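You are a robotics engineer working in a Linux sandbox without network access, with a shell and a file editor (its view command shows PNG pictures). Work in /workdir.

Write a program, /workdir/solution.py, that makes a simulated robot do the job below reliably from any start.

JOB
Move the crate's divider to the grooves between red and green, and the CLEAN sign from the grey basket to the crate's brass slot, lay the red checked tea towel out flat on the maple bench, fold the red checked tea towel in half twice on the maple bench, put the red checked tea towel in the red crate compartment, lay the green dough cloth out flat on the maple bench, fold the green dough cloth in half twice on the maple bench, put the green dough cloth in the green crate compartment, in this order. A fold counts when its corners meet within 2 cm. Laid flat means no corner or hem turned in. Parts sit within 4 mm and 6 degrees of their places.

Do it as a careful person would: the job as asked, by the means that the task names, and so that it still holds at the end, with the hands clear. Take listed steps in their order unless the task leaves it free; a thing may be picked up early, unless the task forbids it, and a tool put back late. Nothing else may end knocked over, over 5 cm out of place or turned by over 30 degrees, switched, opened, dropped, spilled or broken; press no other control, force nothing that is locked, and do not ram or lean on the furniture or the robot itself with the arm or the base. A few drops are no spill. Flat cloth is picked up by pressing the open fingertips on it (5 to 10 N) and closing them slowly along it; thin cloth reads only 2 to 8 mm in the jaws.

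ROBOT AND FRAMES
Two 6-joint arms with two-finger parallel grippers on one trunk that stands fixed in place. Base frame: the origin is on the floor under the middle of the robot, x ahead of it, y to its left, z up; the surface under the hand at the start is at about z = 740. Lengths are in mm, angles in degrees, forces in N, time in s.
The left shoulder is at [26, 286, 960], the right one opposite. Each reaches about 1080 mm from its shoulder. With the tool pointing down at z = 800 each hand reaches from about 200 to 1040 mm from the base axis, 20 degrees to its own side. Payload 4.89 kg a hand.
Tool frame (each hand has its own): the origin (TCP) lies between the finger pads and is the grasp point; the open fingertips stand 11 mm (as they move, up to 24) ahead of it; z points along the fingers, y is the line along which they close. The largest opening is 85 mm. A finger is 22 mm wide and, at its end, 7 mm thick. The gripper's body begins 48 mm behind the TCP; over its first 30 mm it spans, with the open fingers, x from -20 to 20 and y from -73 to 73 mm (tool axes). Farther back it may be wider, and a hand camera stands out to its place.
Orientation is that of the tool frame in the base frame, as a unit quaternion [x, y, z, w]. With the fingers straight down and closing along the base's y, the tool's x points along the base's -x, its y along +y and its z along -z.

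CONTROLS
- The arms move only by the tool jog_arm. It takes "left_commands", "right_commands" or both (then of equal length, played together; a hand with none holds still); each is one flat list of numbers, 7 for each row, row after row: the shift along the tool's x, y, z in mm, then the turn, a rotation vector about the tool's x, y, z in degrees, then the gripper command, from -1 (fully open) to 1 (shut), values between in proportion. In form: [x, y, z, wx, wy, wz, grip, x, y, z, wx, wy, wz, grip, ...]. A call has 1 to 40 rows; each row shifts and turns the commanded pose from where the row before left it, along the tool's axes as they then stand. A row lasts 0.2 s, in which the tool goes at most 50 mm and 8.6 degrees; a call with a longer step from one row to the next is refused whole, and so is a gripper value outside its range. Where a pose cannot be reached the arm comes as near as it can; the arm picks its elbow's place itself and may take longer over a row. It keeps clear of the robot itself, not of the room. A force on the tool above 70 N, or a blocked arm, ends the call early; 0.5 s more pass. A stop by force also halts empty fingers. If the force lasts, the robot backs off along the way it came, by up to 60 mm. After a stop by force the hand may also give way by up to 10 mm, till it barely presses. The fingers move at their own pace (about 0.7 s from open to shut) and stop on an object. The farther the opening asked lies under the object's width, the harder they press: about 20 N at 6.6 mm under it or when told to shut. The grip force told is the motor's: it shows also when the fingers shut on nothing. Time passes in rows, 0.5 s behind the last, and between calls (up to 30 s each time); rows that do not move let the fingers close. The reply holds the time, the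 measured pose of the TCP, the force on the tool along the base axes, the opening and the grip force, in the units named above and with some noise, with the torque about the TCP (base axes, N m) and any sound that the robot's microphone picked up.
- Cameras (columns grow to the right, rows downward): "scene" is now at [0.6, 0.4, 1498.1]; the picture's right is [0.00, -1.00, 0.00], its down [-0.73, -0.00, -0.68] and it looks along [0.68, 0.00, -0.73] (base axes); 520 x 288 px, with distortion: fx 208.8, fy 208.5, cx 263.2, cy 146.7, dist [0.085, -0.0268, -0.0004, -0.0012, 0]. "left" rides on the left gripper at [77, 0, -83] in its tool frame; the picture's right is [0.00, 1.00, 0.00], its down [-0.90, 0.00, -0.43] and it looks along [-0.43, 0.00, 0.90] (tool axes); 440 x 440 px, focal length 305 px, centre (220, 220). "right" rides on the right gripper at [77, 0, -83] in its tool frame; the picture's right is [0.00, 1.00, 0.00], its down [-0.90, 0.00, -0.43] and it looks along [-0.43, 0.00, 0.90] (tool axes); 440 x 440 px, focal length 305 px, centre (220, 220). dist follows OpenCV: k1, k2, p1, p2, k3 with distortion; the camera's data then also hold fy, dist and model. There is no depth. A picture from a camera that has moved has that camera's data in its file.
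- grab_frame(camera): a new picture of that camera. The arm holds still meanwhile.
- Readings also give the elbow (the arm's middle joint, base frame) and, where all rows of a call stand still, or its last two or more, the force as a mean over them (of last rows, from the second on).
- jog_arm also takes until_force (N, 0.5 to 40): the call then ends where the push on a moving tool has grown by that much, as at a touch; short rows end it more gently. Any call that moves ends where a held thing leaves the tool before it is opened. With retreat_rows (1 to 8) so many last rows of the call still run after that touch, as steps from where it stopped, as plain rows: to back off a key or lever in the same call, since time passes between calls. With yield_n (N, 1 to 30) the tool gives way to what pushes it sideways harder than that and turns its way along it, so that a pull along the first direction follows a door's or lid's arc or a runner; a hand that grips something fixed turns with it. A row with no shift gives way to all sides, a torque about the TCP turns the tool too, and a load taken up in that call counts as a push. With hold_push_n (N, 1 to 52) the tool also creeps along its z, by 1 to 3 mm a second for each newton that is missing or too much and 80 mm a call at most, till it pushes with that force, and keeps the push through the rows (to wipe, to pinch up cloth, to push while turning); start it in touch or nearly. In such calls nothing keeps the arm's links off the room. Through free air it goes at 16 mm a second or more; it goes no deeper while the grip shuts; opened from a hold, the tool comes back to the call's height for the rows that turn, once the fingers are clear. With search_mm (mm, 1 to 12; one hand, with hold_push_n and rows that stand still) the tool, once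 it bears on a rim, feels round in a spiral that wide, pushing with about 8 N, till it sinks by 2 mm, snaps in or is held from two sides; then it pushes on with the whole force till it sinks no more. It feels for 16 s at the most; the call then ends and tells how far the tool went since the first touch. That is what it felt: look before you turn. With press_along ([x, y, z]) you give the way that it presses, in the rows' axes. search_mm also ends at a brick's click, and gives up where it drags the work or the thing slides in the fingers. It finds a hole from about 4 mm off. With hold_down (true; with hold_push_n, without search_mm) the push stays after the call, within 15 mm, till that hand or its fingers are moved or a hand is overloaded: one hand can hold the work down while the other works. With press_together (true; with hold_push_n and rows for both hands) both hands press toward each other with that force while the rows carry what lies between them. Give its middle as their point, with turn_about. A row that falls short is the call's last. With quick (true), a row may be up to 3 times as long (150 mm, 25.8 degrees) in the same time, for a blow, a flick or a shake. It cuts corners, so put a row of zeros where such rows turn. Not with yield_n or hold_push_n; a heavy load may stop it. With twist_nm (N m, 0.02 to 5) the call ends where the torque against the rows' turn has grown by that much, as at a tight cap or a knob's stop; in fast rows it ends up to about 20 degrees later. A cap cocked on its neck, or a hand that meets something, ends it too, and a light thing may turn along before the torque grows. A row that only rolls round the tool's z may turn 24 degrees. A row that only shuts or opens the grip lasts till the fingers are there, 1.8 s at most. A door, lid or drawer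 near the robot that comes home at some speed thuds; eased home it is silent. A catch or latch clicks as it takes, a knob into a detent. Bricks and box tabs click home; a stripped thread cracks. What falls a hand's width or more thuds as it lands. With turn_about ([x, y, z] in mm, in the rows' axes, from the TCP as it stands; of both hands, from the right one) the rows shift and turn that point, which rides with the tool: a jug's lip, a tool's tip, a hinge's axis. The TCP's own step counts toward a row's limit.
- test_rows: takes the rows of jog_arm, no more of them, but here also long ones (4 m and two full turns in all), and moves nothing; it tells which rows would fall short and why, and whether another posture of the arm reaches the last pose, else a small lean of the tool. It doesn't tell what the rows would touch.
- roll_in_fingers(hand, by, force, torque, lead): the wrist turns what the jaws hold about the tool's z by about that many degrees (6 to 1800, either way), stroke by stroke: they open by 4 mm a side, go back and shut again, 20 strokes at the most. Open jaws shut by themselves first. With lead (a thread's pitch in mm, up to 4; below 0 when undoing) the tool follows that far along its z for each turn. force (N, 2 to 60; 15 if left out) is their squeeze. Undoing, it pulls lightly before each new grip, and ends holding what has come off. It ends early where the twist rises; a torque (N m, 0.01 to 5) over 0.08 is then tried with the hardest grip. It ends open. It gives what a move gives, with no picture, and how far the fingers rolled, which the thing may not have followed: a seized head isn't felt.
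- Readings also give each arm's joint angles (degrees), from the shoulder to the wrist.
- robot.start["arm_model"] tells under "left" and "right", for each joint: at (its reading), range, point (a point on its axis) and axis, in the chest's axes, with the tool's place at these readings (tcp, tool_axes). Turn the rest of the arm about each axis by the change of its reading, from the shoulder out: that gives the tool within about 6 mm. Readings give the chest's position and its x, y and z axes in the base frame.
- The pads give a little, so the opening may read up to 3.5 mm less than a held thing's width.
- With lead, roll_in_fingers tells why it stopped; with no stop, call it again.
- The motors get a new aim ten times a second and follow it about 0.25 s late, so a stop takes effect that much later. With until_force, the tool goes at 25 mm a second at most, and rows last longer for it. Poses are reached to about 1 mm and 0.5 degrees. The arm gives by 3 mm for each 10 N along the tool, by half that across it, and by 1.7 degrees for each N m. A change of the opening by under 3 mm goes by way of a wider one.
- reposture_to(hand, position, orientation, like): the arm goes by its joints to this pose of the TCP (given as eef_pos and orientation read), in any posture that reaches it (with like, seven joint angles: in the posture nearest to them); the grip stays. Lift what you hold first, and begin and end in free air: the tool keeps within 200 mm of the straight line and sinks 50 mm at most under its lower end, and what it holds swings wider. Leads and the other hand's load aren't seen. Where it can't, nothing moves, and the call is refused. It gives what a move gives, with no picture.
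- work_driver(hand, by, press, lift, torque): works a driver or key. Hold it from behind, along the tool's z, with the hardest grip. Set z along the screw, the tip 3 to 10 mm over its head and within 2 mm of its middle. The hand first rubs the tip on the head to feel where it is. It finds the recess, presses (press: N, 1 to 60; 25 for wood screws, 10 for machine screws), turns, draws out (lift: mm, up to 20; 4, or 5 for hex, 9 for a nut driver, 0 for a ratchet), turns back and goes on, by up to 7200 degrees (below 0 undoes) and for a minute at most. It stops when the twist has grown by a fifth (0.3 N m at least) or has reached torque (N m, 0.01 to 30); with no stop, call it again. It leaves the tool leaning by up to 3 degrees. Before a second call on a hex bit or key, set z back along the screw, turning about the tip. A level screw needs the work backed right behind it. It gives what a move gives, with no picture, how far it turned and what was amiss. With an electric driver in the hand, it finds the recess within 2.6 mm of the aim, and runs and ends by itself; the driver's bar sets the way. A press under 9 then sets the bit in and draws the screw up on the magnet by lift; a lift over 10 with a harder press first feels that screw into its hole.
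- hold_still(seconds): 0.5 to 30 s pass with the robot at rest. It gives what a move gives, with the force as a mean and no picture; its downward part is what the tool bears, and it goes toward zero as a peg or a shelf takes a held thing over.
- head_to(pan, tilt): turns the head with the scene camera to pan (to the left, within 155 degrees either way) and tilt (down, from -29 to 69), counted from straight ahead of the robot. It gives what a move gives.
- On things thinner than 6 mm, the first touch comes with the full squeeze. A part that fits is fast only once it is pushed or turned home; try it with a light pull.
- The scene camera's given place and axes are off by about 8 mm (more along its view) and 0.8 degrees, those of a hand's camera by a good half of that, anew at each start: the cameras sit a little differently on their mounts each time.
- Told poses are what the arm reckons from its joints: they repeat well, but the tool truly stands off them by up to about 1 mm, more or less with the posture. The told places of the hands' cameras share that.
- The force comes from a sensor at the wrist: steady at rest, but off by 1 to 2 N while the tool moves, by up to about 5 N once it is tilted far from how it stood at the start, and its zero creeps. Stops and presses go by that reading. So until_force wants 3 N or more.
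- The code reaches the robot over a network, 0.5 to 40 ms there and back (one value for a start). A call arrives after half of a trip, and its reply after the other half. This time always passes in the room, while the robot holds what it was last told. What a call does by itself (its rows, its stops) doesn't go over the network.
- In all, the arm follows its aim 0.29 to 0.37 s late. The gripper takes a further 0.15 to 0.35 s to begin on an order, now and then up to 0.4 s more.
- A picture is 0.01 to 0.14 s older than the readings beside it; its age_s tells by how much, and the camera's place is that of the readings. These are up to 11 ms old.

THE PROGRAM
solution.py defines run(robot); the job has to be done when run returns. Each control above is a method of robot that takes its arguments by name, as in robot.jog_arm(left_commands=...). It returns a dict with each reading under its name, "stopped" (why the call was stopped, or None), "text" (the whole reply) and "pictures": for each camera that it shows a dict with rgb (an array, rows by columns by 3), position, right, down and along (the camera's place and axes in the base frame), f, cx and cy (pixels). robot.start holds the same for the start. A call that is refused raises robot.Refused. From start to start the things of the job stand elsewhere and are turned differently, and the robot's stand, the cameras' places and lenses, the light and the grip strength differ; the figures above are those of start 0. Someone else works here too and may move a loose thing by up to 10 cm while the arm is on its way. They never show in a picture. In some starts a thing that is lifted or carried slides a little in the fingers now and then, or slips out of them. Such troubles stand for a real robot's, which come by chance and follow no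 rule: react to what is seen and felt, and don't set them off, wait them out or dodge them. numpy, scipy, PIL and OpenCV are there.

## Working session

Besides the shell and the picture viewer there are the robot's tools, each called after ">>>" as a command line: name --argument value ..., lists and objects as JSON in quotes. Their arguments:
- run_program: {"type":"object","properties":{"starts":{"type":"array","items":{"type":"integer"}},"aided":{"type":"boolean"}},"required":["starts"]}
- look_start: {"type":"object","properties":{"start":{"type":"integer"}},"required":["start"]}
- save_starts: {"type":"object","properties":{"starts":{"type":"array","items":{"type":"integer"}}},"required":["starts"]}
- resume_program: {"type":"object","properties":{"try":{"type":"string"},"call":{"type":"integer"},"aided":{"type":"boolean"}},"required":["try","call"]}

Start 0 reads:
clock: 0.0
left_eef_pos: [628.4, 134.8, 1068.5]
left_orientation: [0.0, 1.0, 0.0, 0.0]
left_wrist_force: [0.0, 0.0, 0.0]
left_moment: [0.0, 0.0, 0.0]
left_opening: 85.2
left_gripper_force: 0.0
left_joint angles: [14.5, 18.3, 0.0, 79.5, 97.8, 90.0, 14.4]
left_elbow: [187.3, 380.2, 1364.1]
right_eef_pos: [504.0, -321.1, 1041.5]
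right_orientation: [0.0, 1.0, 0.0, 0.0]
right_wrist_force: [0.0, 0.0, 0.0]
right_moment: [0.0, 0.0, 0.0]
right_opening: 85.2
right_gripper_force: 0.1
right_joint angles: [-4.6, -6.0, 0.0, 110.7, 104.7, 90.0, -4.6]
right_elbow: [16.1, -409.0, 1383.0]
chest position: [0.0, 0.1, 960.1]
chest axes: [[1.0, 0.0, 0.0], [0.0, 1.0, 0.0], [0.0, 0.0, 1.0]]
head pan, tilt: [0.3, 47.3]
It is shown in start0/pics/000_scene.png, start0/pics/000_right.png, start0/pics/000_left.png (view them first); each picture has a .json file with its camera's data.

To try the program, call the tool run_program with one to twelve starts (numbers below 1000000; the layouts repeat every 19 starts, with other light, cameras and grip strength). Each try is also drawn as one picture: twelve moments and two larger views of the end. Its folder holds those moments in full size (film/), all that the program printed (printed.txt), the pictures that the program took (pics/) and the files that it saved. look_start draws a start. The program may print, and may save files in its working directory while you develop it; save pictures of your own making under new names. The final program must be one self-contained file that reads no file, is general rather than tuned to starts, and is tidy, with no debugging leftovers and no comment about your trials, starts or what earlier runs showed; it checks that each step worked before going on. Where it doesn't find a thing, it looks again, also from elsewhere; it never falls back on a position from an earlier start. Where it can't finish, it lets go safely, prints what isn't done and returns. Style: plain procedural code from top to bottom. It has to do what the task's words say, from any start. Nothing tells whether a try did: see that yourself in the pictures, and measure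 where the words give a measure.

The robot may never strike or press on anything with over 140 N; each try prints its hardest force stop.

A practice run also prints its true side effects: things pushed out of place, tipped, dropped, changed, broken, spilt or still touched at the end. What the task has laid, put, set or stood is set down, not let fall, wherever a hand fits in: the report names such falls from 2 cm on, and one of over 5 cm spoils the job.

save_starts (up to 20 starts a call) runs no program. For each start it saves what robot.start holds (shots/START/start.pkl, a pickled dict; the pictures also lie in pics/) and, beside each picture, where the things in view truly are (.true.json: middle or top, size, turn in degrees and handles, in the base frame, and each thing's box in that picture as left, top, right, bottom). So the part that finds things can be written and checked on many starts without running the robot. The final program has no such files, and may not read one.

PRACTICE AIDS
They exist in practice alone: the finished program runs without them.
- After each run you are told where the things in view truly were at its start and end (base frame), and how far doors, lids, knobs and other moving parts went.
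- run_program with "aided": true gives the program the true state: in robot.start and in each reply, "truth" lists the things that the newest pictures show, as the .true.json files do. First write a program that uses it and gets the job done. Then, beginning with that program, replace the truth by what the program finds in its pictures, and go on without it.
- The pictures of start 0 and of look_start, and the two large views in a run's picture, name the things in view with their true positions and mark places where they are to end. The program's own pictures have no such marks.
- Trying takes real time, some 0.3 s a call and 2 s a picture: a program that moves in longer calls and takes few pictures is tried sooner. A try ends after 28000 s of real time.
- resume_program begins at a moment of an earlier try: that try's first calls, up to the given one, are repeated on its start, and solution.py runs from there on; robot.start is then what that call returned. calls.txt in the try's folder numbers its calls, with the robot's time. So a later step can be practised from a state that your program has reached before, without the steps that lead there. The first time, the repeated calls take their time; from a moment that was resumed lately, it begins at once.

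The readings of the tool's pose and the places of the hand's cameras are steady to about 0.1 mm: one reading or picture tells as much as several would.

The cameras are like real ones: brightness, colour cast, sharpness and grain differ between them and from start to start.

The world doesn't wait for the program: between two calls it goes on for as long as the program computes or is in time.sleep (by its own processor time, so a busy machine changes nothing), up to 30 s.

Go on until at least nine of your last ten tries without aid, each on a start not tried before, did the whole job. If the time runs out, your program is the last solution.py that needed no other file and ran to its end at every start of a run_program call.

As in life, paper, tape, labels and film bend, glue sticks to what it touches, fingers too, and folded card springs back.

```bash
cd /workdir; ls -laR . | head -50; nproc; free -g; python3 -V; for f in start0/pics/*.json; do echo $f; cat $f; echo; done
```

```text
.:
total 16
drwxr-xr-x  4 agent agent 4096 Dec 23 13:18 .
drwxr-xr-x 22 root  root  4096 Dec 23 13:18 ..
drwxr-xr-x  2 agent agent 4096 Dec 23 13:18 pics
drwxr-xr-x  3 agent agent 4096 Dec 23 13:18 start0

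./pics:
total 8
drwxr-xr-x 2 agent agent 4096 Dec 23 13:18 .
drwxr-xr-x 4 agent agent 4096 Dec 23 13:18 ..

./start0:
total 12
drwxr-xr-x 3 agent agent 4096 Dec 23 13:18 .
drwxr-xr-x 4 agent agent 4096 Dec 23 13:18 ..
drwxr-xr-x 2 agent agent 4096 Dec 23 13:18 pics

./start0/pics:
total 780
drwxr-xr-x 2 agent agent   4096 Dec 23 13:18 .
drwxr-xr-x 3 agent agent   4096 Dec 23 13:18 ..
-rw-r--r-- 1 agent agent    195 Jan  1  1970 000_left.json
-rw-r--r-- 1 agent agent 271001 Jan  1  1970 000_left.png
-rw-r--r-- 1 agent agent    194 Jan  1  1970 000_right.json
-rw-r--r-- 1 agent agent 291319 Jan  1  1970 000_right.png
-rw-r--r-- 1 agent agent    268 Jan  1  1970 000_scene.json
-rw-r--r-- 1 agent agent 207199 Jan  1  1970 000_scene.png
2
               total        used        free      shared  buff/cache   available
Mem:               3           0           3           0           0           3
Swap:              0           0           0
Python 3.13.15
start0/pics/000_left.json
{"position": [551.4, 134.9, 1150.8], "right": [-0.0003, 1.0, -0.0009], "down": [0.9032, 0.0006, 0.4293], "along": [0.4293, -0.0006, -0.9032], "f": 304.7, "cx": 220.0, "cy": 220.0, "age_s": 0.087}
start0/pics/000_right.json
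{"position": [426.6, -321.1, 1123.8], "right": [-0.0011, 1.0, 0.0002], "down": [0.9032, 0.0009, 0.4291], "along": [0.4291, 0.0007, -0.9032], "f": 304.7, "cx": 220.0, "cy": 220.0, "age_s": 0.088}
start0/pics/000_scene.json
{"position": [0.6, 0.4, 1498.1], "right": [0.0046, -1.0, 0.0], "down": [-0.7344, -0.0034, -0.6787], "along": [0.6787, 0.0031, -0.7344], "f": 208.8, "cx": 263.2, "cy": 146.7, "fy": 208.5, "dist": [0.085, -0.0268, -0.0004, -0.0012, 0], "model": "radial", "age_s": 0.084}
```

View /workdir/start0/pics/000_scene.png

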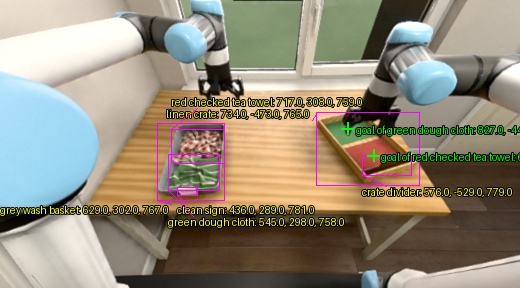

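View /workdir/start0/pics/000_right.png

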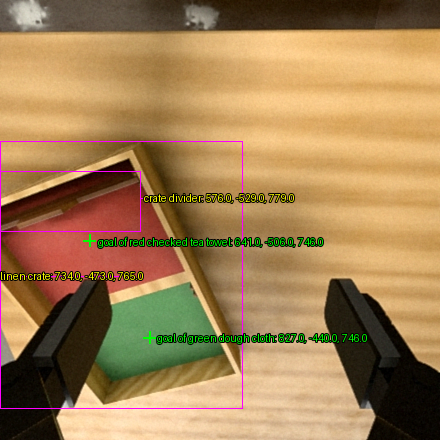

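View /workdir/start0/pics/000_left.png

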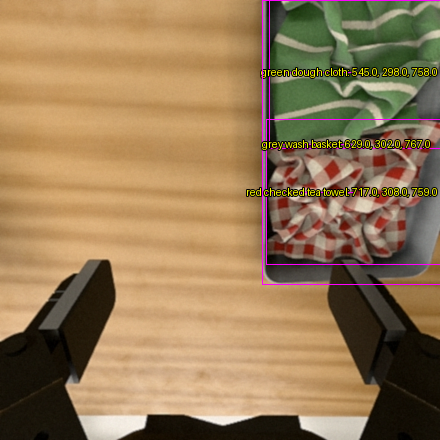

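>>> save_starts --starts '[0,1,2,3,4,5,6,7,8,9,10,11,12,13,14,15,16,17,18,19]'

```text
shots/0: start.pkl, pics/000_scene.true.json, pics/000_right.true.json, pics/000_left.true.json
shots/1: start.pkl, pics/000_scene.true.json, pics/000_right.true.json, pics/000_left.true.json
shots/2: start.pkl, pics/000_scene.true.json, pics/000_right.true.json, pics/000_left.true.json
shots/3: start.pkl, pics/000_scene.true.json, pics/000_right.true.json, pics/000_left.true.json
shots/4: start.pkl, pics/000_scene.true.json, pics/000_right.true.json, pics/000_left.true.json
shots/5: start.pkl, pics/000_scene.true.json, pics/000_right.true.json, pics/000_left.true.json
shots/6: start.pkl, pics/000_scene.true.json, pics/000_right.true.json, pics/000_left.true.json
shots/7: start.pkl, pics/000_scene.true.json, pics/000_right.true.json, pics/000_left.true.json
shots/8: start.pkl, pics/000_scene.true.json, pics/000_right.true.json, pics/000_left.true.json
shots/9: start.pkl, pics/000_scene.true.json, pics/000_right.true.json, pics/000_left.true.json
shots/10: start.pkl, pics/000_scene.true.json, pics/000_right.true.json, pics/000_left.true.json
shots/11: start.pkl, pics/000_scene.true.json, pics/000_right.true.json, pics/000_left.true.json
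shots/12: start.pkl, pics/000_scene.true.json, pics/000_right.true.json, pics/000_left.true.json
shots/13: start.pkl, pics/000_scene.true.json, pics/000_right.true.json, pics/000_left.true.json
shots/14: start.pkl, pics/000_scene.true.json, pics/000_right.true.json, pics/000_left.true.json
shots/15: start.pkl, pics/000_scene.true.json, pics/000_right.true.json, pics/000_left.true.json
shots/16: start.pkl, pics/000_scene.true.json, pics/000_right.true.json, pics/000_left.true.json
shots/17: start.pkl, pics/000_scene.true.json, pics/000_right.true.json, pics/000_left.true.json
shots/18: start.pkl, pics/000_scene.true.json, pics/000_right.true.json, pics/000_left.true.json
shots/19: start.pkl, pics/000_scene.true.json, pics/000_right.true.json, pics/000_left.true.json
```

```bash
cd /workdir; ls -R shots/0; cat shots/0/pics/000_scene.true.json; echo; cat shots/0/pics/000_right.true.json; python3 -c "
import pickle,pprint
d=pickle.load(open('shots/0/start.pkl','rb'))
for k,v in d.items():
    if k=='pictures':
        for c,p in v.items(): print(c,{a:(b if a!='rgb' else b.shape) for a,b in p.items()})
    else: print(k,':',v)
"; pip list 2>/dev/null
```

```text
shots/0:
pics
start.pkl

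shots/0/pics:
000_left.json
000_left.png
000_left.true.json
000_right.json
000_right.png
000_right.true.json
000_scene.json
000_scene.png
000_scene.true.json
{"time_s": 0.0, "things": [{"name": "linen crate", "centre": [734.0, -473.0, 765.0], "size": [258.0, 401.0, 50.0], "yaw": 109.0, "tilt": 0, "foot_top_z": [740.0, 790.0], "box": [316, 112, 419, 185]}, {"name": "crate divider", "centre": [576.0, -529.0, 779.0], "size": [241.0, 6.0, 66.0], "yaw": 109.0, "tilt": 0, "foot_top_z": [746.0, 812.0], "box": [362, 155, 411, 175]}, {"name": "clean sign", "centre": [436.0, 289.0, 781.0], "size": [60.0, 4.0, 70.0], "yaw": -86.0, "tilt": 0, "foot_top_z": [746.0, 816.0], "box": [177, 187, 197, 195]}, {"name": "red checked tea towel", "centre": [717.0, 308.0, 759.0], "corners": [[613.0, 412.0, 768.0], [642.0, 201.0, 750.0], [811.0, 207.0, 749.0], [808.0, 422.0, 746.0]], "top_z": 796.0, "own_corners": [[808.0, 422.0, 746.0], [613.0, 412.0, 768.0], [653.0, 195.0, 747.0], [811.0, 207.0, 749.0]], "lies_open": 0.32, "box": [171, 129, 224, 163]}, {"name": "maple bench", "top": [810.0, -10.0, 740.0], "size": [1360.0, 830.0], "yaw": 90.0}, {"name": "red crate compartment", "top": [641.0, -506.0, 746.0], "size": [244.0, 190.0], "yaw": 109.0}, {"name": "green dough cloth", "centre": [545.0, 298.0, 758.0], "corners": [[445.0, 386.0, 753.0], [459.0, 193.0, 745.0], [645.0, 208.0, 745.0], [617.0, 385.0, 767.0]], "top_z": 798.0, "own_corners": [[617.0, 385.0, 767.0], [445.0, 386.0, 753.0], [459.0, 193.0, 745.0], [645.0, 208.0, 745.0]], "lies_open": 0.45, "box": [168, 154, 219, 190]}, {"name": "green crate compartment", "top": [827.0, -440.0, 746.0], "size": [244.0, 166.0], "yaw": 109.0}, {"name": "grey wash basket", "centre": [629.0, 302.0, 767.0], "size": [235.0, 397.0, 55.0], "yaw": -86.0, "tilt":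 0, "foot_top_z": [740.0, 795.0], "box": [157, 123, 224, 200]}]}
{"time_s": 0.0, "things": [{"name": "linen crate", "centre": [734.0, -473.0, 765.0], "size": [258.0, 401.0, 50.0], "yaw": 109.0, "tilt": 0, "foot_top_z": [740.0, 790.0], "box": [0, 141, 242, 408]}, {"name": "crate divider", "centre": [576.0, -529.0, 779.0], "size": [241.0, 6.0, 66.0], "yaw": 109.0, "tilt": 0, "foot_top_z": [746.0, 812.0], "box": [0, 171, 140, 231]}, {"name": "clean sign", "centre": [436.0, 289.0, 781.0], "size": [60.0, 4.0, 70.0], "yaw": -86.0, "tilt": 0, "foot_top_z": [746.0, 816.0]}, {"name": "red checked tea towel", "centre": [717.0, 308.0, 759.0], "corners": [[613.0, 412.0, 768.0], [642.0, 201.0, 750.0], [811.0, 207.0, 749.0], [808.0, 422.0, 746.0]], "top_z": 796.0, "own_corners": [[808.0, 422.0, 746.0], [613.0, 412.0, 768.0], [653.0, 195.0, 747.0], [811.0, 207.0, 749.0]], "lies_open": 0.32}, {"name": "maple bench", "top": [810.0, -10.0, 740.0], "size": [1360.0, 830.0], "yaw": 90.0}, {"name": "red crate compartment", "top": [641.0, -506.0, 746.0], "size": [244.0, 190.0], "yaw": 109.0}, {"name": "green dough cloth", "centre": [545.0, 298.0, 758.0], "corners": [[445.0, 386.0, 753.0], [459.0, 193.0, 745.0], [645.0, 208.0, 745.0], [617.0, 385.0, 767.0]], "top_z": 798.0, "own_corners": [[617.0, 385.0, 767.0], [445.0, 386.0, 753.0], [459.0, 193.0, 745.0], [645.0, 208.0, 745.0]], "lies_open": 0.45}, {"name": "green crate compartment", "top": [827.0, -440.0, 746.0], "size": [244.0, 166.0], "yaw": 109.0}, {"name": "grey wash basket", "centre": [629.0, 302.0, 767.0], "size": [235.0, 397.0, 55.0], "yaw": -86.0, "tilt": 0, "foot_top_z": [740.0, 795.0]}]}stopped : None
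text : clock: 0.0
left_eef_pos: [628.4, 134.8, 1068.5]
left_orientation: [0.0, 1.0, 0.0, 0.0]
left_wrist_force: [0.0, 0.0, 0.0]
left_moment: [0.0, 0.0, 0.0]
left_opening: 85.2
left_gripper_force: 0.0
left_joint angles: [14.5, 18.3, 0.0, 79.5, 97.8, 90.0, 14.4]
left_elbow: [187.3, 380.2, 1364.1]
right_eef_pos: [504.0, -321.1, 1041.5]
right_orientation: [0.0, 1.0, 0.0, 0.0]
right_wrist_force: [0.0, 0.0, 0.0]
right_moment: [0.0, 0.0, 0.0]
right_opening: 85.2
right_gripper_force: 0.1
right_joint angles: [-4.6, -6.0, 0.0, 110.7, 104.7, 90.0, -4.6]
right_elbow: [16.1, -409.0, 1383.0]
chest position: [0.0, 0.1, 960.1]
chest axes: [[1.0, 0.0, 0.0], [0.0, 1.0, 0.0], [0.0, 0.0, 1.0]]
head pan, tilt: [0.3, 47.3]
clock : 0.0
left_eef_pos : [628.4, 134.8, 1068.5]
left_orientation : [0.0, 1.0, 0.0, 0.0]
left_wrist_force : [0.0, 0.0, 0.0]
left_moment : [0.0, 0.0, 0.0]
left_opening : 85.2
left_gripper_force : 0.0
left_joint angles : [14.5, 18.3, 0.0, 79.5, 97.8, 90.0, 14.4]
left_elbow : [187.3, 380.2, 1364.1]
right_eef_pos : [504.0, -321.1, 1041.5]
right_orientation : [0.0, 1.0, 0.0, 0.0]
right_wrist_force : [0.0, 0.0, 0.0]
right_moment : [0.0, 0.0, 0.0]
right_opening : 85.2
right_gripper_force : 0.1
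right_joint angles : [-4.6, -6.0, 0.0, 110.7, 104.7, 90.0, -4.6]
right_elbow : [16.1, -409.0, 1383.0]
chest position : [0.0, 0.1, 960.1]
chest axes : [[1.0, 0.0, 0.0], [0.0, 1.0, 0.0], [0.0, 0.0, 1.0]]
head pan, tilt : [0.3, 47.3]
scene {'position': array([6.0000e-01, 4.0000e-01, 1.4981e+03]), 'right': array([ 0.0046, -1.    ,  0.    ]), 'down': array([-0.7344, -0.0034, -0.6787]), 'along': array([ 0.6787,  0.0031, -0.7344]), 'f': 208.8, 'cx': 263.2, 'cy': 146.7, 'fy': 208.5, 'dist': array([ 0.085 , -0.0268, -0.0004, -0.0012,  0.    ]), 'model': 'radial', 'age_s': 0.084, 'rgb': (288, 520, 3)}
right {'position': array([ 426.6, -321.1, 1123.8]), 'right': array([-1.1e-03,  1.0e+00,  2.0e-04]), 'down': array([9.032e-01, 9.000e-04, 4.291e-01]), 'along': array([ 4.291e-01,  7.000e-04, -9.032e-01]), 'f': 304.7, 'cx': 220.0, 'cy': 220.0, 'age_s': 0.088, 'rgb': (440, 440, 3)}
left {'position': array([ 551.4,  134.9, 1150.8]), 'right': array([-3.e-04,  1.e+00, -9.e-04]), 'down': array([9.032e-01, 6.000e-04, 4.293e-01]), 'along': array([ 4.293e-01, -6.000e-04, -9.032e-01]), 'f': 304.7, 'cx': 220.0, 'cy': 220.0, 'age_s': 0.087, 'rgb': (440, 440, 3)}
arm_model : {'left': {'at': [14.47, 18.26, 0.0, 79.54, 97.82, 89.97, 14.44], 'range': [[-170.0, 170.0], [-95.0, 112.0], [0.0, 0.0], [2.0, 164.0], [-66.0, 273.0], [-170.0, 170.0], [-175.0, 175.0]], 'point': [[60.0, 420.0, 0.0], [25.5, 286.4, 0.0], [25.5, 286.4, 0.0], [187.2, 380.0, 403.6], [563.2, 282.9, 350.4], [531.5, 160.0, 350.4], [628.4, 134.9, 250.5]], 'axis': [[0.0, 0.0, -1.0], [0.2498, 0.9683, 0.0], [0.0, 0.0, 0.0], [0.2498, 0.9683, 0.0], [-0.2498, -0.9683, 0.0], [0.9683, -0.2498, 0.0005], [-0.0003, 0.0007, 1.0]], 'slides': [False, False, False, False, False, False, False], 'tcp': [628.4, 134.8, 108.4], 'tool_axes': [[-1.0, 0.0005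, -0.0003], [0.0005, 1.0, -0.0007], [0.0003, -0.0007, -1.0]]}, 'right': {'at': [-4.58, -6.0, 0.0, 110.67, 104.7, 89.98, -4.6], 'range': [[-170.0, 170.0], [-95.0, 112.0], [0.0, 0.0], [2.0, 164.0], [-66.0, 273.0], [-170.0, 170.0], [-175.0, 175.0]], 'point': [[60.0, -420.0, 0.0], [71.0, -282.4, 0.0], [71.0, -282.4, 0.0], [16.3, -409.5, 422.7], [394.3, -439.8, 323.4], [404.4, -313.2, 323.4], [504.1, -321.1, 223.4]], 'axis': [[0.0, 0.0, 1.0], [0.0798, 0.9968, 0.0], [0.0, 0.0, 0.0], [0.0798, 0.9968, 0.0], [-0.0798, -0.9968, 0.0], [-0.9968, 0.0798, -0.0004], [0.0004, 0.0002, -1.0]], 'slides': [False, False, False, False, False, False, False], 'tcp': [504.2, -321.1, 81.4], 'tool_axes': [[-1.0, -0.0004, -0.0004], [-0.0004, 1.0, 0.0002], [0.0004, 0.0002, -1.0]]}}
```

```bash
cd /workdir; mkdir -p v; python3 -c "
import cv2,numpy as np
ims=[cv2.imread(f'shots/{i}/pics/000_scene.png') for i in range(20)]
print([i.shape for i in ims])
for k in range(2):
    rows=[]
    for r in range(3):
        row=[]
        for c in range(3):
            i=k*9+r*3+c+1
            im=cv2.resize(ims[i],(650,360),interpolation=cv2.INTER_CUBIC);cv2.putText(im,str(i),(5,25),0,1,(0,0,255),2);row.append(im)
        rows.append(np.hstack(row))
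    cv2.imwrite(f'v/all{k}.png',np.vstack(rows))
"
```

```text
[(288, 520, 3), (288, 520, 3), (288, 520, 3), (288, 520, 3), (288, 520, 3), (288, 520, 3), (288, 520, 3), (288, 520, 3), (288, 520, 3), (288, 520, 3), (288, 520, 3), (288, 520, 3), (288, 520, 3), (288, 520, 3), (288, 520, 3), (288, 520, 3), (288, 520, 3), (288, 520, 3), (288, 520, 3), (288, 520, 3)]
```

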